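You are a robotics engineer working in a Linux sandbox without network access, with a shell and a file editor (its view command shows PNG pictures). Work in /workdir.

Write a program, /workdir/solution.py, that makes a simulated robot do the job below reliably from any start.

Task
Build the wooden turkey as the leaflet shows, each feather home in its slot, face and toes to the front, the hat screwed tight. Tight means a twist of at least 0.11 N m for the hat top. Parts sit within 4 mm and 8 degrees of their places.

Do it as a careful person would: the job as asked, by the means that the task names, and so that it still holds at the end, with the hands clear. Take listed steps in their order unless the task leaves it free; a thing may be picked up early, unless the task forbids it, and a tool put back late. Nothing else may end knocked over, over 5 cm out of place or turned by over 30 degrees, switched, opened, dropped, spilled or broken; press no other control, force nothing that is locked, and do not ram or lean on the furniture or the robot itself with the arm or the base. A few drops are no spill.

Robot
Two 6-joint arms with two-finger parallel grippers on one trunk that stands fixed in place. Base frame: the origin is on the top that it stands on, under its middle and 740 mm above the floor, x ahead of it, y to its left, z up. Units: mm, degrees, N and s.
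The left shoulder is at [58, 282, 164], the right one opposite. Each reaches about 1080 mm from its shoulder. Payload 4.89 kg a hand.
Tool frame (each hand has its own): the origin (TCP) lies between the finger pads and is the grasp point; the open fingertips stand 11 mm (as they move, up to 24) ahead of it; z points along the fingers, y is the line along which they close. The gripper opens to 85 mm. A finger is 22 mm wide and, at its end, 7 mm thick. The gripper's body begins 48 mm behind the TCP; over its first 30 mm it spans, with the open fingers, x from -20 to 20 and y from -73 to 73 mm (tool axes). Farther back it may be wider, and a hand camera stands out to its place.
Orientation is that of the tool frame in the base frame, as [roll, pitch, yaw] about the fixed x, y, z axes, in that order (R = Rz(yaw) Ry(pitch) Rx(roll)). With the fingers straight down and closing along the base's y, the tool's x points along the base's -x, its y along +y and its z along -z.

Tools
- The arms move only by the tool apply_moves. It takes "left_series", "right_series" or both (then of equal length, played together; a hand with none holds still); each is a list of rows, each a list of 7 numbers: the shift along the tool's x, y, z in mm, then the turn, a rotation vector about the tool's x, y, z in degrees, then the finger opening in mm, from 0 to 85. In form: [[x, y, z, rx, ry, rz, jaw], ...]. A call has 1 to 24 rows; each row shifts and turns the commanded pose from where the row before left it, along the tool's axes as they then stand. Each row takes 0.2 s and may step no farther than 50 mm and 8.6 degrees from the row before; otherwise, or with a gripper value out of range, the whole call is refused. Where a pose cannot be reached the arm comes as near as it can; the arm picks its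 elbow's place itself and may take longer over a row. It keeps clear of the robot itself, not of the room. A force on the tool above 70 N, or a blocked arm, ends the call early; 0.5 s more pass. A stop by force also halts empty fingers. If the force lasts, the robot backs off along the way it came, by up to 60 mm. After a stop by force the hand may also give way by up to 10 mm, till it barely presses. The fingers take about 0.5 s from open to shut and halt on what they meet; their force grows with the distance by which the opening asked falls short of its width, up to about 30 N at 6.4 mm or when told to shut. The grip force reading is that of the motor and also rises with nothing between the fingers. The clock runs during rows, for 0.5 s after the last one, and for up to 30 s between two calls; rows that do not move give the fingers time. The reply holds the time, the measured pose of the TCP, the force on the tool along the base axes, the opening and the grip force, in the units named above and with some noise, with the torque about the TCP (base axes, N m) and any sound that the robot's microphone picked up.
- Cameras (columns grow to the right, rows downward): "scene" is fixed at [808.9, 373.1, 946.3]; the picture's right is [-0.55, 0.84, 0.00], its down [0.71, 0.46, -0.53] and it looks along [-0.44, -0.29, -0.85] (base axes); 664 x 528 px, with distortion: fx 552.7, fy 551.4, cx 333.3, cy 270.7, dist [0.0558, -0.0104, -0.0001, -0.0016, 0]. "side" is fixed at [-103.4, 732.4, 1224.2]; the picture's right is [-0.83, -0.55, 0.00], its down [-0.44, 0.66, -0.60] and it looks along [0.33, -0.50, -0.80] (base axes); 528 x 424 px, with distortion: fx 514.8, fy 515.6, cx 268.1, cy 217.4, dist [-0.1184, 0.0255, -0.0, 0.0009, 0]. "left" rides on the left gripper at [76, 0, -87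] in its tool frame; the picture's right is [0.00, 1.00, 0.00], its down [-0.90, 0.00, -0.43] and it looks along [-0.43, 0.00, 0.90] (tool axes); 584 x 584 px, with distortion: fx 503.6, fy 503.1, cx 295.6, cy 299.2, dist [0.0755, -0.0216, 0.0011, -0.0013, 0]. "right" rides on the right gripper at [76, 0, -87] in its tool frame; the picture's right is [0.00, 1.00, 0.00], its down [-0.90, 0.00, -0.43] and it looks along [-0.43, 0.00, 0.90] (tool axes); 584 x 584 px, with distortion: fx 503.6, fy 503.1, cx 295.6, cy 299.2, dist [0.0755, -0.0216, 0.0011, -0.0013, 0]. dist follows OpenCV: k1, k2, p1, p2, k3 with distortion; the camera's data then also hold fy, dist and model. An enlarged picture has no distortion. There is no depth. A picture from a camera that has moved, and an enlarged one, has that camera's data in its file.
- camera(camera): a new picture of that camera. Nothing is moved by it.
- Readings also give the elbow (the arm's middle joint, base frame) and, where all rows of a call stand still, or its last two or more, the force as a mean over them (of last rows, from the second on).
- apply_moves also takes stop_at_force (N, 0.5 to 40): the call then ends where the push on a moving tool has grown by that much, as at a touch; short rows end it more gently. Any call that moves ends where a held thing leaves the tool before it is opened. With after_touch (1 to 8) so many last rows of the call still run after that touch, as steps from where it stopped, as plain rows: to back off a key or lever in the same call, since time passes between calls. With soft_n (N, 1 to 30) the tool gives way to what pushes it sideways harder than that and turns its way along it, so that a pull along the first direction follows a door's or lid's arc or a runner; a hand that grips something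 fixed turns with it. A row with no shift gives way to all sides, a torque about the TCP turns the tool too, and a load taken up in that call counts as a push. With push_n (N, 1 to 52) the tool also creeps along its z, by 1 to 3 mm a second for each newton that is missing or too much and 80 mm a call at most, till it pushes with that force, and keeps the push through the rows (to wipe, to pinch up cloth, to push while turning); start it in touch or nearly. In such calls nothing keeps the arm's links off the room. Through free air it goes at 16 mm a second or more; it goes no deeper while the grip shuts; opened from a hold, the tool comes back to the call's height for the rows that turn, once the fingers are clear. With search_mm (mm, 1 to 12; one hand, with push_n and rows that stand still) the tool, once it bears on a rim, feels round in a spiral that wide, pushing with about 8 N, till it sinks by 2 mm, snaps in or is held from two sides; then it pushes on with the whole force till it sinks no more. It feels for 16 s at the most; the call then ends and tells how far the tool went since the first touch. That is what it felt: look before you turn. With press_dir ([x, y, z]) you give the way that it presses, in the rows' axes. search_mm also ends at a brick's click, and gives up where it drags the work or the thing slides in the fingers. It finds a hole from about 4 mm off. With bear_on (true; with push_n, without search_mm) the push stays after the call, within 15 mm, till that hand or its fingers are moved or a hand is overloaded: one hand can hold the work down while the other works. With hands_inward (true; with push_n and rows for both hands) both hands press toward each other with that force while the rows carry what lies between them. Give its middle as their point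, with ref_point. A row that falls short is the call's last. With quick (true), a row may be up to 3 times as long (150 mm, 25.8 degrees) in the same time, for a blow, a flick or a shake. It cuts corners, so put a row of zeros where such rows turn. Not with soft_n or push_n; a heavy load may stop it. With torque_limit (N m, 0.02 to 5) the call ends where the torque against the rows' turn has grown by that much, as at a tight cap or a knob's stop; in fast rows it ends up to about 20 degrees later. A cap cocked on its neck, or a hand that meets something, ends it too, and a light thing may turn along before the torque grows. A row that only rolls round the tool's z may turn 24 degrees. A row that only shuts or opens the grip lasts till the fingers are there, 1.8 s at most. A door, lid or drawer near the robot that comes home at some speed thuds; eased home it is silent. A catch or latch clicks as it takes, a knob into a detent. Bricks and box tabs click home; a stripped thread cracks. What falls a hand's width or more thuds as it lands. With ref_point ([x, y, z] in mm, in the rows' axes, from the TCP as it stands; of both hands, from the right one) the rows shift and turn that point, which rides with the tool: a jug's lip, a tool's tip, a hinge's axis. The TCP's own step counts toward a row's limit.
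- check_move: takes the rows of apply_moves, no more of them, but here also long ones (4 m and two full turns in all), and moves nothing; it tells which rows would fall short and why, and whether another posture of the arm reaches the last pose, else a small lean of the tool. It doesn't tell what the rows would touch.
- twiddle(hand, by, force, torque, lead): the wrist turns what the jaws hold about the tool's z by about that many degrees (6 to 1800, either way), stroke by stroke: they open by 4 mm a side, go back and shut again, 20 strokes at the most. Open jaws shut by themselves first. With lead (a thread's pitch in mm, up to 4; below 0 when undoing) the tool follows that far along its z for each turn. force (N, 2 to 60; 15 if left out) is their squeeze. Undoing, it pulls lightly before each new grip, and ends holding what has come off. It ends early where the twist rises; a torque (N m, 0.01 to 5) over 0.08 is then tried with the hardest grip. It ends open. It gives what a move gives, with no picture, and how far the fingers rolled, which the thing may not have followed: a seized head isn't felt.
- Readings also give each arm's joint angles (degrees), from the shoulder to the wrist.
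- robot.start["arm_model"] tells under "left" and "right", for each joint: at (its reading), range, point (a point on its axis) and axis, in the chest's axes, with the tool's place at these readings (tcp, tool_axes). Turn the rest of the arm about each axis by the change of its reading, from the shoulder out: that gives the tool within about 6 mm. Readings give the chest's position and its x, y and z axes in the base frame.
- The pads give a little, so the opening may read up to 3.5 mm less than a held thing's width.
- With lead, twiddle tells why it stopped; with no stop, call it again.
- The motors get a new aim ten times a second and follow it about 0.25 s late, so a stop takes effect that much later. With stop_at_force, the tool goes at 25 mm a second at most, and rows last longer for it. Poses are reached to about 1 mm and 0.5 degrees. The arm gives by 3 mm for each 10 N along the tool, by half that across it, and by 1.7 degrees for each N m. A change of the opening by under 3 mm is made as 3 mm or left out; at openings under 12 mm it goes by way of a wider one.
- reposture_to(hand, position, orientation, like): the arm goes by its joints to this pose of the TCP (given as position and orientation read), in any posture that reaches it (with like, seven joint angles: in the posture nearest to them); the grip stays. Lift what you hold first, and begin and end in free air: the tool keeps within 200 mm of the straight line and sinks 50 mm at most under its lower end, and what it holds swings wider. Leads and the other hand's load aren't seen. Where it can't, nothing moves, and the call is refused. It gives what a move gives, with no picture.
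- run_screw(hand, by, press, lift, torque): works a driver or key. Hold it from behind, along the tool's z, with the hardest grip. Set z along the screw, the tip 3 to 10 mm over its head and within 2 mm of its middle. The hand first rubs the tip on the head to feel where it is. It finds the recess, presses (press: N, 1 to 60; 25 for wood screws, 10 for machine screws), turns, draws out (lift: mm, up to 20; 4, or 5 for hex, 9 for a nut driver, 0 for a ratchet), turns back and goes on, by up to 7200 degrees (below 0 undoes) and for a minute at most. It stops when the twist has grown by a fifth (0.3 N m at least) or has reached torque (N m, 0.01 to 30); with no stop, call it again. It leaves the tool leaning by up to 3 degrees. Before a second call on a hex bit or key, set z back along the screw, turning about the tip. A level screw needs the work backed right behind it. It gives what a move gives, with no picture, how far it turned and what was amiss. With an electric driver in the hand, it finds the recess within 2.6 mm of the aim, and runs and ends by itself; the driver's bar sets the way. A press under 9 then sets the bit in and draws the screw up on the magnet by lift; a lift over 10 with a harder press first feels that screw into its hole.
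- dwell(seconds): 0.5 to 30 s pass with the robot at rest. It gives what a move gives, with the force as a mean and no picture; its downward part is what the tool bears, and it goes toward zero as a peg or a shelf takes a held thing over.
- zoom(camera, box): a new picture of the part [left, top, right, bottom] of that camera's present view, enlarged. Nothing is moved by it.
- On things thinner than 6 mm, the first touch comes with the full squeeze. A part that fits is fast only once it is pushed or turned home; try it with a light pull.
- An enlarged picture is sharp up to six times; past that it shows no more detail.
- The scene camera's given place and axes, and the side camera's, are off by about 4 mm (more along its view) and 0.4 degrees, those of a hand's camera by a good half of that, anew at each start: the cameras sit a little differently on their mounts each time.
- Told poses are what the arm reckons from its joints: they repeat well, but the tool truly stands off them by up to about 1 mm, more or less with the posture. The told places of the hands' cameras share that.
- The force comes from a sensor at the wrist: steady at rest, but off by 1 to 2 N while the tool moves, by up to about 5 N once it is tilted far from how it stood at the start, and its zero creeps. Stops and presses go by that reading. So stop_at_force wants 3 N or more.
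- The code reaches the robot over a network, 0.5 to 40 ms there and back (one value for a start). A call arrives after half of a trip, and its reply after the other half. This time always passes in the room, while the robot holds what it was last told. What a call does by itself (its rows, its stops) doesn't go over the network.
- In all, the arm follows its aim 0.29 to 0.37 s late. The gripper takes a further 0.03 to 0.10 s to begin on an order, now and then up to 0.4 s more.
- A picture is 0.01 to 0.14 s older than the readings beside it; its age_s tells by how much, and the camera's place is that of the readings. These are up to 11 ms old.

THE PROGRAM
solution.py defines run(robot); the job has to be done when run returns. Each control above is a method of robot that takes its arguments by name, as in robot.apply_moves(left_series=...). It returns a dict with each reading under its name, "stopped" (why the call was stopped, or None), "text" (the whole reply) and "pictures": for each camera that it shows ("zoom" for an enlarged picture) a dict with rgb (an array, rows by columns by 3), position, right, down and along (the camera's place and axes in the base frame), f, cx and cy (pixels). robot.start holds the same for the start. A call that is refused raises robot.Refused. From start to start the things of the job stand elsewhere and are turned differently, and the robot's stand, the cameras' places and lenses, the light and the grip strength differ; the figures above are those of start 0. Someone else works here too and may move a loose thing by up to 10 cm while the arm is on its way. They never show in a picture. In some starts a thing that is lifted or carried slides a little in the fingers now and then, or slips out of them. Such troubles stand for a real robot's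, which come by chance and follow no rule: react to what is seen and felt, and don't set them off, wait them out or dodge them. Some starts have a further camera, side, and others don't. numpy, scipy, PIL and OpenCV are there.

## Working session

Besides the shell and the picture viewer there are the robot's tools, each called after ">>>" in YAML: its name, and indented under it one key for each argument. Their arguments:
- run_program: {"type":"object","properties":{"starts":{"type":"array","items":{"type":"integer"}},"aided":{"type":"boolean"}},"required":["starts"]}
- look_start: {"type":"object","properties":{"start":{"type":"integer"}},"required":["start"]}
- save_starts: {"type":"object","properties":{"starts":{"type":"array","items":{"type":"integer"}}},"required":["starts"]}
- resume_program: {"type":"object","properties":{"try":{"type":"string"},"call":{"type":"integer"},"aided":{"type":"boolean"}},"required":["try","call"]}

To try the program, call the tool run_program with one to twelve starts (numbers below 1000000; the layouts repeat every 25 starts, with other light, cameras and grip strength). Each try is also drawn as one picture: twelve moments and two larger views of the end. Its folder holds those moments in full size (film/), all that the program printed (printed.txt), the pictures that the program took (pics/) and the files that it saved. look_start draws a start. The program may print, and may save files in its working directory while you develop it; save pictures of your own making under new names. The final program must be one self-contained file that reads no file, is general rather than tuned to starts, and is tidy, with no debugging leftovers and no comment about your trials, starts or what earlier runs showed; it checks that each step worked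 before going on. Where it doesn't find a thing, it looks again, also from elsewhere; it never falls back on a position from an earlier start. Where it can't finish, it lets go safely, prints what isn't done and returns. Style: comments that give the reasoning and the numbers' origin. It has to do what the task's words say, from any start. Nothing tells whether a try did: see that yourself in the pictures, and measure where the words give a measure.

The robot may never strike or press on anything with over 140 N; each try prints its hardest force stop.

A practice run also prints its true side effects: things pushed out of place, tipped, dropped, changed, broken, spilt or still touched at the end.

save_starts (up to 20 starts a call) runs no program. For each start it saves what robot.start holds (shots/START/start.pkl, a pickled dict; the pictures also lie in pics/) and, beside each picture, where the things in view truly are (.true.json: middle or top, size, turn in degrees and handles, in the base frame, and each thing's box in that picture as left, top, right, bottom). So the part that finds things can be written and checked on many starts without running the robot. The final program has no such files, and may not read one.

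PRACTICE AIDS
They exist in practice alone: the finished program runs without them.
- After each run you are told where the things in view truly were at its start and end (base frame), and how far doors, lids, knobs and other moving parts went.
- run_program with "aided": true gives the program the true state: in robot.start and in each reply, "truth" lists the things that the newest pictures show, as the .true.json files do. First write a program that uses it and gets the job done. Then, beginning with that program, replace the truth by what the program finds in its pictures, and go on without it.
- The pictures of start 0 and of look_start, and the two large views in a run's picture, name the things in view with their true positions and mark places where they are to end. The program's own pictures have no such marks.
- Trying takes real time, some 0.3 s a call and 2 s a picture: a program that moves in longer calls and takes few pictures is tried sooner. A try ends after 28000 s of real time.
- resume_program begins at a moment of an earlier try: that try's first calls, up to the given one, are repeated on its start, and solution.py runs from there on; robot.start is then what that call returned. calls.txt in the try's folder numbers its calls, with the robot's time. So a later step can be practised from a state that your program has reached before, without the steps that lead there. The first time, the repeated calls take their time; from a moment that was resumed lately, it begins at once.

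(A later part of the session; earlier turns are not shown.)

```bash
cd /workdir && cat src/j_plan.py
```

```text
# ---------------------------------------------------------------- choosing grips

HOVER = 100.0  # from this far above its grip, a thing is in the middle of the hand's picture
LET_GO = 6  # by this much the fingers open to let go of a thing in its seat
STAND_OFF = 50.0  # from this far, the camera sees a seat past the thing that is to go there
POOR = 3.0  # a grip that costs this much leaves the thing's pose in doubt, and is a last resort
SHORT_GRIP = 0.5  # the cost of a grip on only the last 12 mm of a feather
ASTRIDE = 15  # with this opening the fingertips pass the post on both sides
ROOMY = 10.0  # a way with this much slack stays free whatever a later, closer look shows


@dataclass(eq=False)
class Grip:
    tool: np.ndarray  # the tool's pose in the thing's frame
    point: tuple  # of the thing, between the pads
    width: float
    cost: float


def grips_at(point, width, past, yaws, cost=0.0, tilts=range(-180, 180, 15)):
    """Grips from the top, turned by yaws and then tilted about the line along which the fingers close.

    The fingertips reach past the point by so many mm."""
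    return [Grip(shift(*point) @ turn(z=yaw) @ turn(y=tilt) @ DOWN @ shift(z=past - finger_reach(width)),
                 point, width, cost + (tilt / 42) ** 2) for yaw in yaws for tilt in tilts]


@lru_cache(None)
def grips_of(kind):
    if kind in FEATHERS:
        width, _, top = kind.shape.high
        # With the short grip, the gripper's knuckles stay above the row of feathers behind.
        # A grip by the edges leaves more ways for the wrist, but does not set the faces straight.
        return (grips_at((0, 0, top - 14), 8, 14, (0, 180)) + grips_at((0, 0, top - 6), 8, 6, (0, 180), SHORT_GRIP, (0,))
                + grips_at((0, 0, QUILL + 0.71 * (top - QUILL)), 2 * width, 6, (90, 270), POOR)
                + grips_at((0, 0, QUILL - 12), 10, 4, (90, 270), 2 * POOR, (-90, 90)))
    all_round = range(0, 360, 30)
    return {
        # By the post the stand can be dragged but hardly turned; it serves once feathers are in the hub.
        STAND: grips_at((0, 45, 75), 64, 12, (0, 180)) + grips_at((0, POST_Y, 50), 10, 10, (90, 270), POOR),
        # Held by heel and inner toes, the feet cannot tip when they meet the post; held by their sides, they can.
        FEET: grips_at((0, -12, 6), 56.5, 5, (0, 180)) + grips_at((0, -7, 6), 55, 5, (90, 270), POOR),
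        BODY: grips_at((0, 0, 28), 58, 10, all_round),
        WINGS: grips_at((0, 0, 44), 28, 7, (0, 180)) + grips_at((0, 0, 38), 78, 10, (90, 270), 2.0),
        COLLAR: grips_at((0, 0, 9), 32, 7, all_round),
        # The fingers keep away from the beak and the eyes.
        HEAD: grips_at((0, 0, 18), 42, 8, (65, 90, 115, 245, 270, 295))
        + grips_at((0, 0, 18), 42, 8, (45, 135, 225, 315), POOR),
        BRIM: grips_at((0, 0, 5), 52, 3.5, all_round),
        HAT: grips_at((0, 0, 8), 32, 4, all_round)}[kind]


def grips_on(thing):
    """The grips that come from above and close sideways, lifted as far as the table asks."""
    pose, grips = thing.pose, []
    for grip in grips_of(thing.kind):
        tool = pose @ grip.tool
        if abs(tool[2, 1]) < 0.7 and tool[2, 2] < -0.45:
            lowest = apply(tool, np.vstack(pad_solids(grip.width)))[:, 2].min()
            cost = grip.cost + (math.degrees(math.acos(min(-tool[2, 2], 1))) / 42) ** 2 + (tool[2, 1] / 0.4) ** 2
            # A fallen thing may lie on another one; then the fingertips reach only just past its middle.
            for floor, extra in [(0.8, 0)] + [(max(apply(pose, grip.point)[2] - 2, 0.8), 1)] * thing.fallen:
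                lifted = shift(z=max(floor - lowest, 0)) @ tool
                grips.append(replace(grip, tool=inv(pose) @ lifted, cost=cost + extra))
    return grips


@dataclass(eq=False)
class Seat:
    """A place for a thing, which goes in by sinking along the z of pose."""
    kind: Kind
    carrier: Thing  # None stands for the table
    pose: np.ndarray  # of the thing when it is home, in the carrier's frame
    rims: tuple = (0.0,)  # how far out of home it may catch on its way in, the farthest first
    spare: float = 0.0  # how far out of home it may be let go
    name: str = None  # only the turkey's seats have one

    @property
    def entry(self):
        return self.rims[0]

    @property
    def screwed(self):
        return self.name is not None and self.kind is HAT

    def turns(self):
        """The ways in which the thing fits this seat."""
        return [replace(self, pose=self.pose @ turn(z=yaw)) for yaw in range(0, 360, max(self.kind.period, 30))]

    def at(self, height):
        return self.carrier.pose @ self.pose @ shift(z=height) if self.carrier else shift(z=height) @ self.pose

    @property
    def out(self):
        return (self.at(1) - self.at(0))[:3, 3]

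    def height_of(self, pose):
        return (pose - self.at(0))[:3, 3] @ self.out


def turkey(stand):
    """The leaflet's steps in their order; each is a list of seats."""
    steps = []
    for rack, row in ((LONG_RACK, BACK_ROW), (SHORT_RACK, FRONT_ROW)):
        kinds = FAN[rack]
        angles = 18 * (np.arange(len(kinds)) - (len(kinds) - 1) / 2)
        # From the outside in, so that the camera has room on the inner side.
        steps.append([Seat(kinds[index], stand, slot_pose(row, angles[index]) @ shift(z=-SLOT_DEPTH), (SLOT_DEPTH,),
                           name=f"{kinds[index].name} in slot {index + 1}")
                      for index in np.argsort(-abs(angles), kind="stable")])
    height = BASE_TOP
    for kind, hole, rise in ((FEET, 0, 10), (BODY, 0, 56), (WINGS, 40, 8), (COLLAR, 0, 14), (HEAD, 0, 36),
                             (BRIM, 0, 8), (HAT, 0, 0)):
        rims = tuple(top - height for top in (STUD_TOP, SHOULDER_TOP) if top > height)
        # The gripper's palm cannot follow far down the post. A part may slide the rest of its way
        # once the post is 12 mm up its hole.
        spare = 0.0 if kind is HAT else rims[-1] - 12
        steps.append([Seat(kind, stand, shift(0, POST_Y, height - hole), rims, spare, kind.name)])
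        height += rise
    return steps


@dataclass(eq=False)
class Plan:
    arm: Arm
    thing: Thing
    grip: Grip
    seat: Seat
    cost: float
    opening: int = OPEN  # on the way to the grip


def postures_for(hand, poses):
    postures = [inverse(hand, pose) for pose in poses]
    return None if any(posture is None for posture in postures) else np.array(postures)


def strain(postures):
    """A cost for postures near the joints' ends, where a small correction may not be possible."""
    return np.sum(np.maximum(0, 1 - np.minimum(postures - JOINT_LOW, JOINT_HIGH - postures).min(0) / 12) ** 2) * 4


def way_to_grip(thing, grip):
    """Tool poses from the grip out to where the hand hovers."""
    tool = thing.pose @ grip.tool
    return [shift(*height * thing.out) @ tool for height in np.linspace(0, HOVER, 11)]


def heights_to(seat):
    """How far out of its home a thing is on its way there: finely where it may be let go."""
    top = seat.entry + STAND_OFF
    return np.r_[np.arange(top, seat.spare + 3, -8), np.linspace(seat.spare, 0, 1 + math.ceil(seat.spare / 4))]


def postures_at(hand, seat, tool):
    """The postures in and before a seat, with the tool so in the thing's frame; None if there are none."""
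    poses = [seat.at(height) @ tool for height in (seat.spare, seat.entry + STAND_OFF)]
    sight = unit(apply(inv(poses[1]) @ seat.at(seat.entry), np.zeros(3)) - CAMERA_AT) @ turn(y=-CAMERA_LEAN)[:3, 2]
    seen = seat.carrier is None or sight > math.cos(math.radians(36))  # about the picture's edge
    postures = postures_for(hand, poses) if poses[0][2, 2] < -0.15 and seen else None
    # For screwing, the tool has to stand upright, and the wrist needs room for strokes of 130 degrees.
    if postures is not None and seat.screwed and (poses[0][2, 2] > -0.998 or abs(postures[0, 5]) > 70):
        return None
    return postures


def slide_cost(slide):
    """A slide within 45 mm and 25 degrees, which leaves the stand about where it was, comes before all others."""
    shares = math.hypot(*slide[:2]) / 45, abs(slide[2]) / 25
    return max(*shares, 1), sum(shares)


class Planner:
    """Finds out which arm can take a thing to a seat, and how.

    Costs are blurred by up to whim, so that a new try need not repeat one that went wrong."""

    def __init__(self, scene, arms, whim=0.0):
        self.scene, self.arms = scene, arms
        self.luck = lru_cache(None)(lambda *key: whim * scene.dice.random())
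        self.room = lru_cache(None)(lambda hand, *but: Room(hand, scene.obstacles(but)))
        self.parked = {}
        for hand in HANDS:
            free = self.room(hand).slack(PARKED, gripper_lumps(OPEN, 12)) > 5
            self.parked[hand] = robot_balls(hand, np.array(PARKED)[free])[0]

    def slack(self, room, poses, *openings, lumps=NO_LUMPS):
        """The slack at each pose of a way, with the other arm parked where it hinders least."""
        postures = [inverse(room.hand, pose) for pose in poses]
        postures = np.array(list(takewhile(lambda posture: posture is not None, postures)))
        slack = np.full(len(poses), -np.inf)
        if len(postures):
            balls = robot_balls(room.hand, postures[[0, -1]])[0].reshape(-1, 4)
            apart = ball_gap(balls, self.parked[other(room.hand)]).max(initial=-1) - SELF_MARGIN
            lumps = np.vstack([lumps, *(gripper_lumps(opening, 4) for opening in openings)])
            slack[:len(postures)] = np.minimum(room.slack(postures, lumps), apart)
        return slack

    def opening_for(self, hand, thing, grip):
        """The opening with which the fingers get to the grip, and their slack; None if none does."""
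        poses = way_to_grip(thing, grip)
        openings = (min(round(grip.width + extra), OPEN) for extra in (20, 12, 7))
        opening = next((opening for opening in openings if all(
            self.slack(self.room(hand), some, opening).min() >= AT_WORK for some in (poses[:1], poses))), None)
        if opening is None or not self.comes_alone(hand, thing, grip):
            return None
        return opening, self.slack(self.room(hand, thing), poses[1:4], opening).min()

    def comes_alone(self, hand, thing, grip):
        """Whether the fingers pinch nothing else, and nothing is caught as they lift the thing."""
        poses, room = way_to_grip(thing, grip), self.room(hand, thing, thing.carrier)
        if self.slack(room, poses, lumps=pinch_lumps(round(grip.width))).min() < (0 if thing.fallen else AT_WORK):
            return False
        load = apply(inv(grip.tool), shape_lumps(thing.kind.shape))
        return thing.fallen or thing.kind is STAND or self.slack(room, poses[1:], lumps=load).min() >= AT_WORK

    def release_height(self, hand, thing, tool, width, seat, least=AT_WORK):
        """How near home the gripper can bring the thing, and its slack so far; None if not near enough."""
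        heights, room = heights_to(seat), self.room(hand, thing, *self.scene.riders(thing))
        openings = round(width), min(round(width + LET_GO), OPEN)
        poses = [seat.at(height) @ tool for height in heights]
        last = np.argmax(heights <= seat.spare)
        if self.slack(room, poses[last:last + 1], *openings)[0] < least:
            return None
        slack = np.minimum.accumulate(self.slack(room, poses, *openings))
        return (heights[max(np.sum(slack >= AT_WORK) - 1, last)], slack[last]) if slack[last] >= least else None

    def best(self, things, seats, worst=math.inf):
        """The cheapest plan that takes one of the things to one of the seats, with a grip under the worst cost."""
        plans = []
        for thing in things:
            for grip, arm in product(grips_on(thing), self.arms):
                cost = grip.cost + POOR / 2 * sum(max(gap(miss, thing.pose @ grip.tool)) < 12 for miss in arm.misses)
                pick = postures_for(arm.hand, way_to_grip(thing, grip)[::10]) if cost < worst else None
                if pick is None:
                    continue
                cost += self.luck(arm) + self.luck(grip) + strain(pick) + travel(pick[1] - arm.joints) / 2000
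                for seat in seats:
                    place = postures_at(arm.hand, seat, grip.tool)
                    if place is not None:
                        plans.append(Plan(arm, thing, grip, seat, cost + strain(place) + travel(place[1] - pick[1]) / 2000))
        good, openings = [], {}
        for plan in sorted(plans, key=lambda plan: plan.cost):
            if len(good) > 7 or any(plan.cost > earlier.cost for earlier in good):
                break
            hand, grip = plan.arm.hand, plan.grip
            if (hand, grip) not in openings:
                openings[hand, grip] = self.opening_for(hand, plan.thing, grip)
            opening = openings[hand, grip]
            release = opening and self.release_height(hand, plan.thing, grip.tool, grip.width, plan.seat)
            if release:
                plan.opening = opening[0]
                plan.cost += min(release[0] / 20, 1) + 2 / opening[1] + 1 / release[1]
                good.append(plan)
        return min(good, key=lambda plan: plan.cost, default=None)

    def seat_for_load(self, arm, seats):
        """The nearest of the seats that the thing in the hand can go to as it is held, or None."""
        tool, options = inv(arm.load.local), []
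        for seat in seats:
            place = postures_at(arm.hand, seat, tool)
            if place is not None:
                options.append((strain(place) + travel(place[1] - arm.joints) / 2000 + self.luck(seat), seat))
        for _, seat in sorted(options, key=lambda option: option[0]):
            if self.release_height(arm.hand, arm.load, tool, arm.load_width, seat, least=0.0):
                return seat
        return None

    def stops_for(self, thing):
        """Places at which a thing can wait upright, each with its turns: free rack holes, or spots on the table."""
        if thing.kind not in FEATHERS:
            return self.spots_for(thing, np.eye(4))
        holes = [Seat(thing.kind, rack, shift(*place, RACK_FLOOR), (RACK_TOP - RACK_FLOOR,))
                 for rack in self.scene.racks if not rack.missing for place in RACK_PLACES[rack.kind]]
        return [hole.turns() for hole in holes if all(
            gap(hole.pose, rider.local)[0] > 15 for rider in self.scene.riders(hole.carrier) if rider is not thing)]

    def spots_for(self, thing, rest):
        """Free spots on the table for a thing that lies so, each with its turns."""
        spots = table_grid(self.scene.region + [[90], [-90]], 35, 10).reshape(-1, 3)
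        room, centred = self.scene.room_at(spots, [thing]), shift(*-apply(rest, thing.kind.shape.middle)[:2]) @ rest
        # Best is a roomy spot that both arms reach well.
        merit = np.minimum(room, 110) - np.linalg.norm(spots[:, :2] - (380, 0), axis=1) / 8
        stops = []
        while len(stops) < 6 and np.any(room > thing.kind.shape.radius + 25):
            spot = spots[np.argmax(np.where(room > thing.kind.shape.radius + 25, merit, -np.inf))]
            room[np.linalg.norm(spots - spot, axis=1) < 130] = 0
            stops.append([Seat(thing.kind, None, on_table(*spot[:2], yaw) @ centred) for yaw in range(0, 360, 45)])
        return stops

    def by_way_of(self, thing, stops, seats, worst=math.inf):
        """A plan that takes a thing to a stop from which it can be taken on to one of the seats, or None."""
        for stop in filter(lambda stop: self.best([thing], stop), stops):
            useful = [seat for seat in stop if self.best([Thing(thing.kind, seat.pose, seat.carrier)], seats, worst)]
            plan = self.best([thing], useful)
            if plan:
                return plan
        return None

    def ways_out_of_corner(self, thing):
        """Plans, or None, that set a fallen thing upright; else lay it so that the next grip can; else anyhow."""
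        upright = self.stops_for(thing)
        yield from (self.best([thing], stop) for stop in upright)
        lying = [stop for rest in thing.kind.rests[1:] for stop in self.spots_for(thing, rest)[:2]]
        self.scene.dice.shuffle(lying)
        yield self.by_way_of(thing, lying, [seat for stop in upright[:3] for seat in stop])
        yield from (self.best([thing], stop) for stop in lying)

    def press_on(self, thing):
        """A plan that sets two fingertips on a part, one on each side of the post; or None."""
        grips = grips_at((0, 0, thing.kind.shape.high[2]), ASTRIDE, 0, range(0, 360, 90), tilts=(0, -40, 40))
        for grip, arm in sorted(product(grips, self.arms), key=lambda pair: pair[0].cost + self.luck(*pair)):
            if self.slack(self.room(arm.hand, thing), way_to_grip(thing, grip), ASTRIDE).min() >= AT_WORK:
                return Plan(arm, thing, grip, None, grip.cost, ASTRIDE)
        return None

    def drag_out(self, thing):
        """A plan that draws a thing into the open under the shut fingertips; or None."""
        def room_after(step):
            points = np.vstack([thing.corners + step + height * Z for height in (0, HOVER / 2, HOVER)])
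            outside = np.abs(points[:, :2] - np.clip(points[:, :2], *self.scene.region)).max()
            return self.scene.room_at(points, [thing]).min() - outside

        steps = [apply(turn(z=heading), 50 * X) for heading in range(0, 360, 20)]
        steps = [step for step in steps if min(room_after(step / 4), room_after(step / 2)) > room_after(0) - 1]
        points = apply(thing.pose, np.array(list({grip.point for grip in grips_of(thing.kind)}), float))
        points[:, 2] = np.minimum(points[:, 2] + np.min(thing.kind.shape.high - thing.kind.shape.low), thing.corners[:, 2].max())
        grips = [replace(grip, tool=inv(thing.pose) @ grip.tool, cost=grip.cost + np.linalg.norm(point - thing.middle) / 30)
                 for point in points for grip in grips_at(point, 0, 0, range(0, 360, 45), tilts=(0, -30, 30))]
        for step in sorted(steps, key=lambda step: 10 * self.scene.dice.random() - room_after(step))[:4]:
            for grip, arm in sorted(product(grips, self.arms), key=lambda pair: pair[0].cost + self.luck(*pair)):
                way = way_to_grip(thing, grip)
                way = way[::3] + [shift(*share * step) @ pose for share in (0.5, 1) for pose in way[::5]]
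                if self.slack(self.room(arm.hand, thing), way, 0).min() >= AT_WORK:
                    return Plan(arm, thing, grip, Seat(thing.kind, None, shift(*step) @ thing.pose), grip.cost, 0)
        return None

    def ease_of(self, pose):
        """The slack, up to ROOMY, that the arms have with the stand at this pose.

        The shoulders have to swing past the long feathers, which must not hang over the waiting parts
        either; and in their slots the short feathers leave no choice of grip."""
        back_row, front_row = turkey(Thing(STAND, pose))[:2]
        fan = np.vstack([apply(seat.at(0), LONG_SHAPE.corners[0]) for seat in back_row])
        ease = min(ball_gap(with_radii(fan, 5), SHOULDER_SWEEP), ROOMY)
        for thing in self.scene.known():
            if thing.carrier is self.scene.racks[1] or thing in self.scene.parts.values():
                away, own = (np.linalg.norm((points - thing.middle)[:, :2], axis=1) for points in (fan, thing.corners))
                ease = min(ease, away.min() - own.max() - 4)
        gone = [self.scene.stand, *self.scene.riders(self.scene.stand), *self.scene.riders(self.scene.racks[0])]
        for seat in front_row:
            if ease < AT_WORK or any(thing.built == seat.name for thing in gone):
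                continue
            ways = [[seat.at(height) @ grip.tool for height in np.linspace(0, seat.entry + STAND_OFF + ROOMY, 4)]
                    for grip in grips_of(seat.kind) if grip.cost == SHORT_GRIP]
            ease = min(ease, max(self.slack(self.room(hand, *gone), way, 14).min() for hand in HANDS for way in ways))
        return ease

    def slide_for_room(self):
        """A plan that slides the stand the least way that gives the arms room; None if it had best stay."""
        stand, scene = self.scene.stand, self.scene
        best, least = None, max(self.ease_of(stand.pose) + 3, AT_WORK)
        rim = np.vstack([beads(a, b, 0, 12)[:, :3] for a, b in pairwise(STAND_RIM)])
        steps = np.arange(-90, 91, 15)
        for x, y, yaw in sorted(product(steps, steps, range(-48, 49, 12)), key=slide_cost):
            if least > ROOMY:
                break
            way = np.array([shift(*share * np.array([x, y])) @ stand.pose @ turn(z=share * yaw) for share in (0.3, 0.6, 1)])
            points = placed(way, rim).reshape(-1, 3)
            if scene.room_at(points, [stand, *scene.riders(stand)]).min() < 8 or np.any(points[:, :2] != np.clip(points[:, :2], *scene.region)):
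                continue
            ease = self.ease_of(way[-1])
            plan = self.best([stand], [Seat(STAND, None, way[-1])]) if ease >= min(least, ROOMY) else None
            if plan:
                best, least = plan, ease + 3
        return best
```

```bash
cd /workdir && cat src/k_job.py
```

```text
# ---------------------------------------------------------------- getting about and looking

# Camera places and targets that show the left half of the table; the right arm takes their
# mirror images. The hand stays well above the cards, which are the tallest things at 265 mm.
SURVEY = [((400, 250, 640), (230, 280, 0), 0), ((260, 130, 600), (480, 170, 0), 0),
          ((200, 120, 600), (60, 190, 0), -60), ((330, 300, 620), (520, 480, 0), 0),
          ((420, 330, 620), (250, 560, 0), 0)]
ABOVE_ALL = 330.0


def load_lumps(arm):
    return apply(arm.load.local, shape_lumps(arm.load.kind.shape)) if arm.load else NO_LUMPS


class Worker:
    """Takes the hands about the table, and keeps the scene up to date with their cameras."""

    def __init__(self, robot):
        self.rig, self.scene = Rig(robot), Scene()
        self.arms = list(self.rig.arms.values())
        self.surveys = 0

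    def idle(self, arm):
        return self.rig.arms[other(arm.hand)]

    def way(self, arm, goal, thorough=True):
        room = Room(arm.hand, self.scene.obstacles([arm.load]), self.idle(arm).joints)
        lumps = np.vstack([gripper_lumps(opening, 10) for opening in {arm.opening, arm.opening if arm.load else arm.jaw}])
        margins, spreads = (ON_THE_WAY, (8, 15, 25, 35)) if thorough else (ON_THE_WAY[:1], (15,))
        ways = (route(room, [*arm.trail, arm.joints], goal, lumps, load_lumps(arm), margin, spreads, self.scene.dice)
                for margin in margins)
        return next((way for way in ways if way is not None), None)

    def has_room(self, arm, postures):
        room = Room(arm.hand, self.scene.obstacles([arm.load]))
        return room.slack(postures, gripper_lumps(OPEN, 12), load_lumps(arm)) > 5

    def go(self, arm, way):
        poses = []
        for a, b in zip(way, way[1:]):
            poses += poses[-1:] * 2 + by_joints(arm.hand, a, b)  # it halts at each corner
        arm.trail.extend(way)
        self.rig.move(arm, poses)

    def park(self, arm, keep_free):
        """Parks an arm up to 50 mm clear of the balls keep_free. Tells whether that worked."""
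        spots = np.array(PARKED)
        gaps = np.minimum(ball_gap(robot_balls(arm.hand, spots)[0], keep_free), 50)
        free = self.has_room(arm, spots) & (gaps > SELF_MARGIN)
        # An arm that is turned toward the middle is soon in the way again.
        order = np.lexsort((travel(spots - arm.joints) + 15 * np.maximum(spots[:, 0], 0), -gaps))
        spots = spots[order[free[order]]]
        for spot, thorough in chain(product(spots, [False]), product(spots[:1], [True])):
            way = self.way(arm, spot, thorough)
            if way is not None:
                self.go(arm, way)
                return True
        return False

    def travel(self, arm, pose, then=(), sight=np.zeros((0, 4))):
        """Takes a hand to a pose, with the other arm out of the way of that and of the poses then."""
        postures = postures_for(arm.hand, [pose, *then])
        if postures is None:
            raise Setback(f"the {arm.hand} arm cannot reach there")
        idle = self.idle(arm)
        keep_free = np.vstack([*robot_balls(arm.hand, postures)[0], sight])
        for attempt in range(3):
            if attempt == 2:  # the arms may each stand in the other's way
                self.park(arm, robot_balls(idle.hand, np.array([idle.joints, *PARKED[:5]]))[0].reshape(-1, 4))
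            passed = robot_balls(arm.hand, np.linspace(arm.joints, postures[0], 6))[0].reshape(-1, 4)
            for needed in [np.vstack([keep_free, passed])] * (attempt > 0) + [keep_free]:
                is_clear = attempt == 0 and ball_gap(idle.balls, needed) > 40 and idle.pose[2, 3] > ABOVE_ALL
                if is_clear or self.park(idle, needed):
                    break
            way = self.way(arm, postures[0]) if ball_gap(idle.balls, keep_free) > SELF_MARGIN else None
            if way is not None:
                return self.go(arm, way)
        raise Setback(f"the {arm.hand} arm finds no free way")

    def survey(self, arm):
        """Views of an arm's half of the table; a later survey takes them from somewhat other places."""
        views = []
        for eye, target, heading in SURVEY:
            for spread in (min(self.surveys // 2, 2) * 50, 0):
                pose = looking(eye + self.scene.dice.normal(0, spread, 3) * [1, 1, 0], target, heading)
                pose = pose if arm.hand == "left" else MIRROR @ pose @ MIRROR
                posture = inverse(arm.hand, pose)
                if posture is not None and self.has_room(arm, [posture])[0]:
                    self.travel(arm, pose)
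                    views.append(self.rig.look(arm))
                    break
        self.surveys += 1
        return views

    def look_down_on(self, point, size, earlier=(), best_lean=0):
        """A whole and an enlarged view of a place from above all things, from elsewhere than the earlier views."""
        eyes = np.array([view.pose[:3, 3] for view in earlier] + [np.full(3, 1e4)])
        screens = [(shape, inv(pose)) for shape, pose in self.scene.screens()
                   if shape.distance(apply(inv(pose), point)) > 30]
        options = []
        for arm, heading, lean in product(self.arms, range(0, 360, 30), (5, 20, 35, 48)):
            pose = aimed_at(point, (ABOVE_ALL + 130 - point[2]) / math.cos(math.radians(lean)), heading, lean)
            posture = inverse(arm.hand, pose)
            if posture is not None:
                eye = apply(pose, CAMERA_AT)
                sight = beads(point + [0, 0, 25], eye, 12, 20)[:-4]
                hidden = sum(shape.hides(apply(back, eye), apply(back, point[None] + [0, 0, 5]))[0]
                             for shape, back in screens)
                own = np.vstack([MAST, arm_balls(arm.hand, posture)[0][0, :WRIST_BALL + 5]])
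                hidden += (ball_gap(own, sight) < 0) + 0.5 * bool(arm.load)
                alike = np.exp(-np.linalg.norm(eyes - eye, axis=1) / 120).sum()
                # An arm that reaches far into the other one's half hems that one in.
                across = max(-pose[1, 3] if arm.hand == "left" else pose[1, 3], 0)
                cost = (5 * hidden + 3 * alike + (across / 200) ** 2 + abs(lean - best_lean) / 20 + strain(posture[None])
                        + travel(posture - arm.joints) / 2000 + 0.3 * self.scene.dice.random())
                options.append((cost, arm, pose, posture, sight))
        for _, arm, pose, posture, sight in sorted(options, key=lambda option: option[0]):
            if self.has_room(arm, [posture])[0]:
                self.travel(arm, pose, sight=sight)
                return [self.rig.look(arm), self.rig.look(arm, point + block(*[(-size, size)] * 2, (0, 1)))]
        return []

    def find(self, thing, views, region):
        """Searches the views for a thing, and adds views of the likeliest places till it is sure."""
        shape, closer = thing.kind.shape, []
        for looks in range(4):
            if thing.fallen:
                fit = self.scene.search_fallen(thing, views + closer, region)
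            else:
                fit = self.scene.search(thing, views + closer, region, most=4 + 2 * looks)
            # How a fallen thing lies shows only in slanting views from two sides.
            if fit.pose is None or looks == 3 or fit.match > SURE and looks >= 2 * thing.fallen:
                break
            closer += self.look_down_on(apply(fit.pose, shape.middle), shape.radius + 40, closer[::2], 35 * thing.fallen)
        found = fit.match > (FOUND_FALLEN if thing.fallen else FOUND)
        if found:
            thing.put(settled(shape, fit.pose))
        return found

    def look_round(self):
        for arm in self.arms:
            self.rig.glide(arm, shift(z=max(450 - arm.pose[2, 3], 0)) @ arm.pose, ROW_SHIFT)
        views = []
        for arm in self.arms:
            own = self.survey(arm)
            self.rig.calibrate(arm, own)
            views += own
        self.scene.region = table_bounds(views)
        for thing in self.scene.loose:
            self.find(thing, views, TABLE)
        for rack in self.scene.racks:
            if not rack.missing:
                self.scene.sort_feathers(rack, views)
```

```bash
cd /workdir && cat src/l_build.py
```

```text
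# ---------------------------------------------------------------- building

HOME = 3.3  # a part that stops farther out of its seat than this has not gone in; 4 mm are allowed
TIGHT = 0.16  # N m; the 0.11 that is asked, and a margin for the torque reading's noise of 0.02
LEAD = 1.0  # the stud's thread is M6
SHOWING = shift(440, 110, 470) @ DOWN  # where the left hand holds a thing up to the right one's camera
PATIENCE = 14  # so many tries are spent on one part


class Builder(Worker):

    def __init__(self, robot):
        super().__init__(robot)
        self.steps = turkey(self.scene.stand)
        self.sought = set()  # what has been looked for since the last part went in
        self.roomy = np.eye(4)  # the stand's pose when the room round it was last weighed up
        self.slides = 0
        self.presses = 0  # how often the part on the post has been pressed down
        self.inspected = False

    def open_seats(self):
        """The seats that are still empty, step by step."""
        filled = {thing.built for thing in self.scene.things}
        steps = [[seat for seat in step if seat.name not in filled] for step in self.steps]
        return [step for step in steps if step]

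    # Looking at the work

    def check_site(self, arm, thing):
        """Looks at a thing that is about to be touched, and at what stands round it."""
        views, before = [self.rig.look(arm)], thing.pose
        # With a tilted grip, the camera may see only a corner of what the hand is over.
        look = self.scene.follow if self.scene.share_seen(thing.base, views[0]) > 0.15 else self.scene.may_be_there
        if not look(thing.base, views):
            thing.base.missing = True
            raise Setback(f"the {thing.base.kind.name} is not where it was")
        if max(gap(before, thing.pose)) > 12:
            thing.missing = thing.fallen  # it may also lie otherwise than it seemed
            raise Setback(f"the {thing.base.kind.name} has been moved")
        for stray in self.scene.strays(views[0], [thing.base, *self.sought]):
            stray.missing = True
            raise Setback(f"the {stray.kind.name} is not where it was")
        return views

    def show(self, arm):
        """Lets the other hand look from the side at how a thing has slid and turned between the pads."""
        thing, viewer = arm.load, self.idle(arm)
        flip = np.eye(4) if arm.hand == "left" else MIRROR
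        self.travel(arm, flip @ SHOWING @ flip)
        self.travel(viewer, flip @ aimed_at(apply(SHOWING, [0, 0, 40]), 300, 90, 70) @ flip)
        if gap(arm.pose, flip @ SHOWING @ flip)[0] > 20:
            raise Setback("the arms were in each other's way")
        fingers = Shape(gripper_solids(arm.opening)[:4])
        nearby = np.vstack([thing.corners, apply(arm.pose, block((-30, 30), (0,), (-25, 45)))])
        views = [self.rig.look(viewer, nearby, masked=False)]
        # With the fingers measured in the same picture, the errors of the two arms cancel.
        tool = fit_pose(fingers, arm.pose, views, [1.5, 0.1, 1.5, 0.1, 0.3, 0.1], [(thing.kind.shape, thing.pose)]).pose
        shape, screens = thing.kind.shape, [(fingers, tool)]
        starts = [tool @ thing.local] + [
            slide_onto_edges(shape, tool @ thing.local, views, screens, 15, tool @ turn(x=90), range(low, low + 30, 3))
            for low in (-45, -15, 15)]
        fit = best_of(fit_pose(shape, start, views, [4, 0.05, 4, 0.1, 6, 0.1], screens, frame=tool) for start in starts)
        if fit.match > 0.3:
            thing.local = inv(tool) @ fit.pose
        arm.unsure = False

    def sight(self, arm, seat):
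        """Measures the held thing and its seat in the same pictures, so that the camera's errors cancel."""
        thing, carrier = arm.load, seat.carrier
        views = self.check_site(arm, carrier) if carrier else [self.rig.look(arm)]
        mouth = apply(seat.at(seat.entry), thing.kind.shape.middle * [1, 1, 0] + block((-25, 25), (-25, 25), (0,)))
        views.append(self.rig.look(arm, np.vstack([thing.corners, mouth])))
        # One camera tells badly how far off a thing is and how it leans, so these are taken from the grip.
        doubt = [0.6, 0.5, 0.05, 0.6, 0.1, 0.7] if thing.kind in FEATHERS else [2, 0.5, 0.01, 0.05, 0.05, 3]
        fit = fit_pose(thing.kind.shape, thing.pose, views, doubt, self.scene.screens([thing]), 3.0, 0.2, arm.pose)
        if arm.tries == 1 and (fit.match < 0.25 or gap(fit.pose, thing.pose)[0] > 3.5):
            arm.unsure = True
            raise Setback(f"the {thing.kind.name} has shifted in the fingers")
        thing.put(fit.pose, arm)
        if carrier:
            fit = fit_pose(carrier.kind.shape, carrier.pose, views, [3, 3, 0.3, 0.1, 0.1, 1.5],
                           self.scene.screens([carrier]), 2.5, 0.2)
            carrier.put(fit.pose)

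    def confirm(self, thing, seat, views, within=HOME):
        """Tells whether the views show a thing in a seat, and notes whether it is home, within so many mm."""
        heights = np.arange(0, seat.entry + 1, 5)
        fit = self.scene.in_seat(thing, [seat.at(height) for height in heights[:4]], views)
        if fit.match < SURE:
            fit = self.scene.in_seat(thing, [seat.at(height) for height in heights], views)
        if fit.match > FOUND:
            height = seat.height_of(fit.pose)
            thing.put(seat.at(0 if height < within else height), seat.carrier)
            thing.built = seat.name if height < within and (thing.built or not seat.screwed) else None
        return fit.match > FOUND

    def look_for(self, thing):
        """Looks for a thing where it was, then round about there, then all over the table."""
        self.sought.add(thing)
        scene, shape = self.scene, thing.kind.shape
        if thing.base.local is not None:
            views = self.look_down_on(thing.middle, shape.radius + NUDGE / 2, best_lean=45 if thing.carrier else 0)
            if thing.carrier:
                seat = Seat(thing.kind, thing.carrier, thing.local)
                seat = next((seat for step in self.steps for seat in step if seat.kind is thing.kind
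                             and gap(seat.at(0), thing.pose)[0] < 5), seat)
                if scene.follow(thing.base, views[:1]) and self.confirm(thing, seat, views):
                    return
            elif not thing.fallen and scene.follow(thing, views):
                return
            thing.built, thing.fallen = None, thing in scene.feathers or thing in scene.parts.values()
            if self.find(thing, views, thing.middle[:2] + [[-2 * NUDGE], [2 * NUDGE]]):
                return
        views = [view for arm in self.arms for view in self.survey(arm)]
        if self.find(thing, views, TABLE) and thing in scene.racks:
            scene.sort_feathers(thing, views)

    # Taking and putting

    def back_out(self, arm):
        """Notes what the fingers have lost, and leaves a tight place by the way the hand came in."""
        if arm.load and arm.width < arm.load_width - 3:
            thing, arm.load = arm.load, None
            thing.put(on_table(*thing.middle[:2]) @ thing.kind.rests[-1])
            thing.missing = thing.fallen = True
            self.sought.discard(thing)
            self.rig.set_jaw(arm, OPEN)
        if arm.way_out:
            out, clear = arm.way_out
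            self.rig.glide(arm, shift(*out * max((clear - arm.pose)[:3, 3] @ out, 0)) @ arm.pose)
            arm.way_out = None

    def reach(self, plan):
        """Brings the open fingers close above a thing, looking from higher up and again from there."""
        arm, thing, grip, rig = plan.arm, plan.thing, plan.grip, self.rig
        arm.jaw, way, kind = plan.opening, way_to_grip(thing, grip), thing.kind
        arm.misses += [way[0], way[0] @ turn(z=180)]
        self.travel(arm, way[-1], way[:1])
        arm.way_out = thing.out, way[-1]
        views = self.check_site(arm, thing)
        if thing.carrier in self.scene.racks:
            self.scene.sort_feathers(thing.carrier, views)
            thing.missing = self.scene.in_seat(thing, [thing.pose], views).match < GONE
            if thing.missing or thing.kind is not kind:
                raise Setback(f"the {kind.name} is not in that hole")
        tips = apply(thing.pose @ grip.tool, np.vstack(pad_solids(plan.opening))) @ thing.out
        height = min((thing.corners @ thing.out).max() - tips.min() + 10, HOVER)
        rig.glide(arm, shift(*height * thing.out) @ thing.pose @ grip.tool)
        self.check_site(arm, thing)

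    def enclose(self, plan):
        """Brings the open fingers round a thing."""
        self.reach(plan)
        if self.rig.feel(plan.arm, plan.thing.pose @ plan.grip.tool) > 3:
            plan.thing.missing = True
            raise Setback(f"the fingers met something on their way to the {plan.thing.kind.name}")

    def grasp(self, plan):
        self.enclose(plan)
        self.rig.set_jaw(plan.arm, 0)
        if abs(plan.arm.width - plan.grip.width) > 4:
            self.rig.set_jaw(plan.arm, plan.opening)
            plan.thing.missing = True
            raise Setback(f"the fingers missed the {plan.thing.kind.name}")
        plan.arm.misses.clear()

    def pick(self, plan):
        arm, thing = plan.arm, plan.thing
        self.grasp(plan)
        arm.load, arm.load_width, arm.tries = thing, arm.width, 0
        arm.unsure = plan.seat.carrier is not None and (thing.fallen or plan.grip.cost >= POOR)
        thing.carrier, thing.local = arm, inv(plan.grip.tool)
        self.back_out(arm)

    def slide(self, plan):
        """Drags the stand over the table."""
        arm, stand = plan.arm, plan.thing
        self.roomy, self.slides = np.eye(4), self.slides + 1
        self.grasp(plan)
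        # It takes some 11 N; much more means that the stand has met something.
        self.rig.feel(arm, plan.seat.at(0) @ plan.grip.tool, 30)
        stand.put(settled(STAND.shape, arm.pose @ inv(plan.grip.tool)))
        stand.missing = True
        self.rig.set_jaw(arm, plan.opening)

    def press_down(self, plan):
        """Frees a part that hangs cocked on the post; the fingertips meet its high side first."""
        self.reach(plan)
        plan.thing.missing = True
        self.rig.feel(plan.arm, shift(z=-10) @ plan.thing.pose @ plan.grip.tool, 2 * PUSH)

    def drag(self, plan):
        """Draws a thing over the table; the pads' rubber holds it better than the table does."""
        arm, thing = plan.arm, plan.thing
        step = (plan.seat.at(0) - thing.pose)[:3, 3]
        self.reach(plan)
        thing.missing = True
        self.rig.feel(arm, shift(z=-8) @ thing.pose @ plan.grip.tool)
        self.rig.press(arm, straight(arm.pose, shift(*step) @ arm.pose, 5.0), Z)
        thing.local = shift(*step) @ thing.pose

    def sink(self, arm, seat, height):
        """Lowers the held thing into its seat, down to that height if it can. Returns where it ended."""
        def push(force, start=None):
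            left = seat.height_of(arm.load.pose) - height
            if left > 1:  # a thing that can be taken all the way is pushed till it bears
                goal = shift(*-(left + (0 if height else 4)) * seat.out) @ (arm.pose if start is None else start)
                self.rig.feel(arm, goal, force, start)
            return seat.height_of(arm.load.pose)

        out = push(TOUCH, seat.at(seat.height_of(arm.load.pose)) @ inv(arm.load.local))
        # A feather would turn in the fingers rather than slide over the rim.
        for rim in seat.rims if seat.name and seat.kind not in FEATHERS else ():
            # The hat's thread begins 3.5 mm inside it; there it stops till it is turned.
            if rim - (1.7 if seat.screwed else 3.5) < out < rim + 3.5:
                self.rig.press(arm, [arm.pose] * 2, seat.out, search_mm=3)
                out = push(TOUCH)
        return push(PUSH) if out < seat.rims[-1] - 3.5 and not seat.screwed else out

    def insert(self, arm, seat):
        thing, rig = arm.load, self.rig
        arm.tries += 1

        def tool_at(height):
            return seat.at(height) @ inv(thing.local)

        sweep = [tool_at(0) @ turn(z=roll) for roll in (-70, 70) if seat.screwed]
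        self.travel(arm, tool_at(seat.entry + STAND_OFF), [tool_at(seat.spare), *sweep])
        arm.way_out = seat.out, tool_at(seat.entry + STAND_OFF)
        for height in (12, 9):
            self.sight(arm, seat)
            release = Planner(self.scene, [arm]).release_height(arm.hand, thing, inv(thing.local), arm.load_width, seat, 0)
            if release is None or postures_at(arm.hand, seat, inv(thing.local)) is None:
                raise Setback(f"there is no room to put in the {thing.kind.name} as it is held")
            rig.glide(arm, tool_at(seat.entry + height))
        out = self.sink(arm, seat, release[0])
        if out > (seat.entry - 1.7 if seat.screwed else seat.spare + HOME) or arm.width < arm.load_width - 3:
            arm.unsure = True
            raise Setback(f"the {thing.kind.name} did not go in")
        arm.load = None
        thing.put(seat.at(0), seat.carrier)
        thing.missing = True
        # What is not set down squarely on its foot may roll or topple.
        squarely = thing.kind not in FEATHERS and not thing.fallen and seat.pose[2, 2] > 0.9
        thing.fallen = not (seat.carrier or squarely)
        if seat.screwed:
            return self.screw(arm, thing, seat)
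        rig.set_jaw(arm, arm.load_width + LET_GO)
        self.back_out(arm)
        if seat.carrier:
            # Seen from the end, heights tell badly. What was felt to go home need only still be there;
            # what seems to sit high gets another look from the side.
            views = self.check_site(arm, thing) + [rig.look(arm, thing.corners)]
            self.confirm(thing, seat, views, 3 * HOME if abs(out) < HOME else HOME)
            thing.missing = seat.height_of(thing.pose) > 1 or thing.missing

    def screw(self, arm, hat, seat):
        """Screws down the hat, round which the fingers stand, till it holds the twist."""
        hat.missing = True
        for _ in range(6):  # the thread is some 6 turns long
            self.rig.twiddle(arm, 900, TIGHT, LEAD)
            views = self.check_site(arm, hat) + [self.rig.look(arm, hat.corners)]
            if not self.confirm(hat, seat, views, 1.5 * HOME):
                hat.missing = True
                raise Setback("the hat has come off the stud")
            if self.rig.holds_twist(arm, TIGHT - 0.02):
                if seat.height_of(hat.pose) < HOME:
                    hat.built = seat.name
                    return self.back_out(arm)
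                self.rig.twiddle(arm, -360, TIGHT * 2, -LEAD)  # it binds too early: free it and start anew
        raise Setback("the hat does not get tight")

    # The job

    def inspect(self):
        """Looks the finished turkey over; what is not in its seat any more counts as missing."""
        scene = self.scene
        views = self.look_down_on(scene.stand.middle, 170)
        scene.follow(scene.stand, views[:1])
        for thing in scene.riders(scene.stand):
            if scene.shows_well(thing, views[0]):
                thing.missing = scene.in_seat(thing, [thing.pose], views).match < GONE
        self.inspected = True

    def advance(self, whim):
        """Does the next thing that the job calls for. Tells whether all is done."""
        scene = self.scene
        for arm in self.arms:
            self.back_out(arm)
        if not self.surveys:
            self.look_round()
        wanted = [seat.kind for step in self.open_seats()[:1] for seat in step]
        needed = [scene.stand] + [each for thing in scene.things if thing.kind in wanted for each in (thing, thing.base)]
        for thing in scene.things:
            if thing.missing and (thing in needed or thing not in self.sought):
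                self.look_for(thing)
        if scene.stand.missing:
            raise Setback("the stand is not to be seen")
        if not self.open_seats():
            done = self.inspected
            if not done:
                self.inspect()
            return done
        step, planner = self.open_seats()[0], Planner(scene, self.arms, whim)
        holder = next((arm for arm in self.arms if arm.load), None)
        slide = None
        if not holder and step[0].kind in FEATHERS and self.slides < 4 and max(gap(self.roomy, scene.stand.pose)) > 5:
            slide, self.roomy = planner.slide_for_room(), scene.stand.pose
        if holder:
            self.put_down(holder, planner, step)
        elif slide:
            self.slide(slide)
        else:
            self.fetch(planner, step)
        return False

    def put_down(self, arm, planner, seats):
        """Takes the held thing to one of the seats, or else to where it can be gripped anew."""
        thing = arm.load
        if arm.unsure:
            self.show(arm)
        choices = chain([seat.turns() for seat in seats if seat.kind is thing.kind and arm.tries < 4],
                        planner.stops_for(thing) if arm.tries < 7 else [],
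                        *(planner.spots_for(thing, rest) for rest in thing.kind.rests[::-1]))
        seat = next(filter(None, (planner.seat_for_load(arm, choice) for choice in choices)), None)
        if seat is None:
            raise Setback(f"there is no place to put the {thing.kind.name}")
        self.insert(arm, seat)

    def fetch(self, planner, step):
        """Takes a part to one of the step's seats, if need be by way of a stop."""
        def parts(seat):
            return [thing for thing in self.scene.known()
                    if thing.kind is seat.kind and not (thing.built or thing.missing or thing.base.missing)]

        def plans():
            for worst, seat in product((POOR, math.inf), step):
                # How the square hole of a part is turned shows well only once it stands upright.
                ready = [thing for thing in parts(seat) if thing.kind in FEATHERS or thing.pose[2, 2] > 0.9]
                yield planner.best(ready, seat.turns(), worst)
                for thing in parts(seat):
                    yield planner.by_way_of(thing, planner.stops_for(thing), seat.turns(), worst)
            for thing in (thing for seat in step for thing in parts(seat) if not thing.carrier):
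                yield from planner.ways_out_of_corner(thing)

        for thing in parts(step[0]) if step[0].kind not in FEATHERS else ():
            if thing.carrier and step[0].screwed:
                if plan := planner.best([thing], step):
                    self.enclose(plan)
                    return self.screw(plan.arm, thing, step[0])
            elif thing.carrier and self.presses < 2 and (plan := planner.press_on(thing)):
                self.presses += 1
                return self.press_down(plan)
        plan = next(filter(None, plans()), None)
        if plan is None:
            for thing in parts(step[0]):
                if not thing.carrier and (plan := planner.drag_out(thing)):
                    return self.drag(plan)
                thing.missing = True  # it may lie otherwise than it seemed
            raise Setback(f"there is no way yet to mount the {step[0].name}")
        self.presses = 0
        self.pick(plan)
        if plan.arm.unsure:
            self.show(plan.arm)
        self.insert(plan.arm, plan.seat)

    def build(self):
        """Works till the turkey is finished, or one part has used up its tries."""
        tries, fewest = 0, math.inf
        while tries < PATIENCE:
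            try:
                if self.advance(whim=0.7 * tries):
                    return
            except (Setback, ValueError) as setback:  # a picture that shows next to nothing may break a fit
                print(f"Trying again: {setback}.")
            left = sum(map(len, self.open_seats()))
            tries += 1
            if left < fewest:
                tries, fewest = 0, left
                self.sought.clear()

    def leave(self):
        """Sets down what is still held, and takes both hands up and away."""
        for arm in self.arms:
            for whim in range(PATIENCE):
                with suppress(Setback):
                    self.back_out(arm)
                    if arm.load:
                        self.put_down(arm, Planner(self.scene, self.arms, whim), [])
            with suppress(Setback):
                self.back_out(arm)
                self.park(arm, self.idle(arm).balls)


def run(robot):
    builder = Builder(robot)
    builder.build()
    builder.leave()
    left = [seat.name for step in builder.open_seats() for seat in step]
    print("Not done: " + ", ".join(left) + "." if left else "The turkey is built and its hat is tight.")
```

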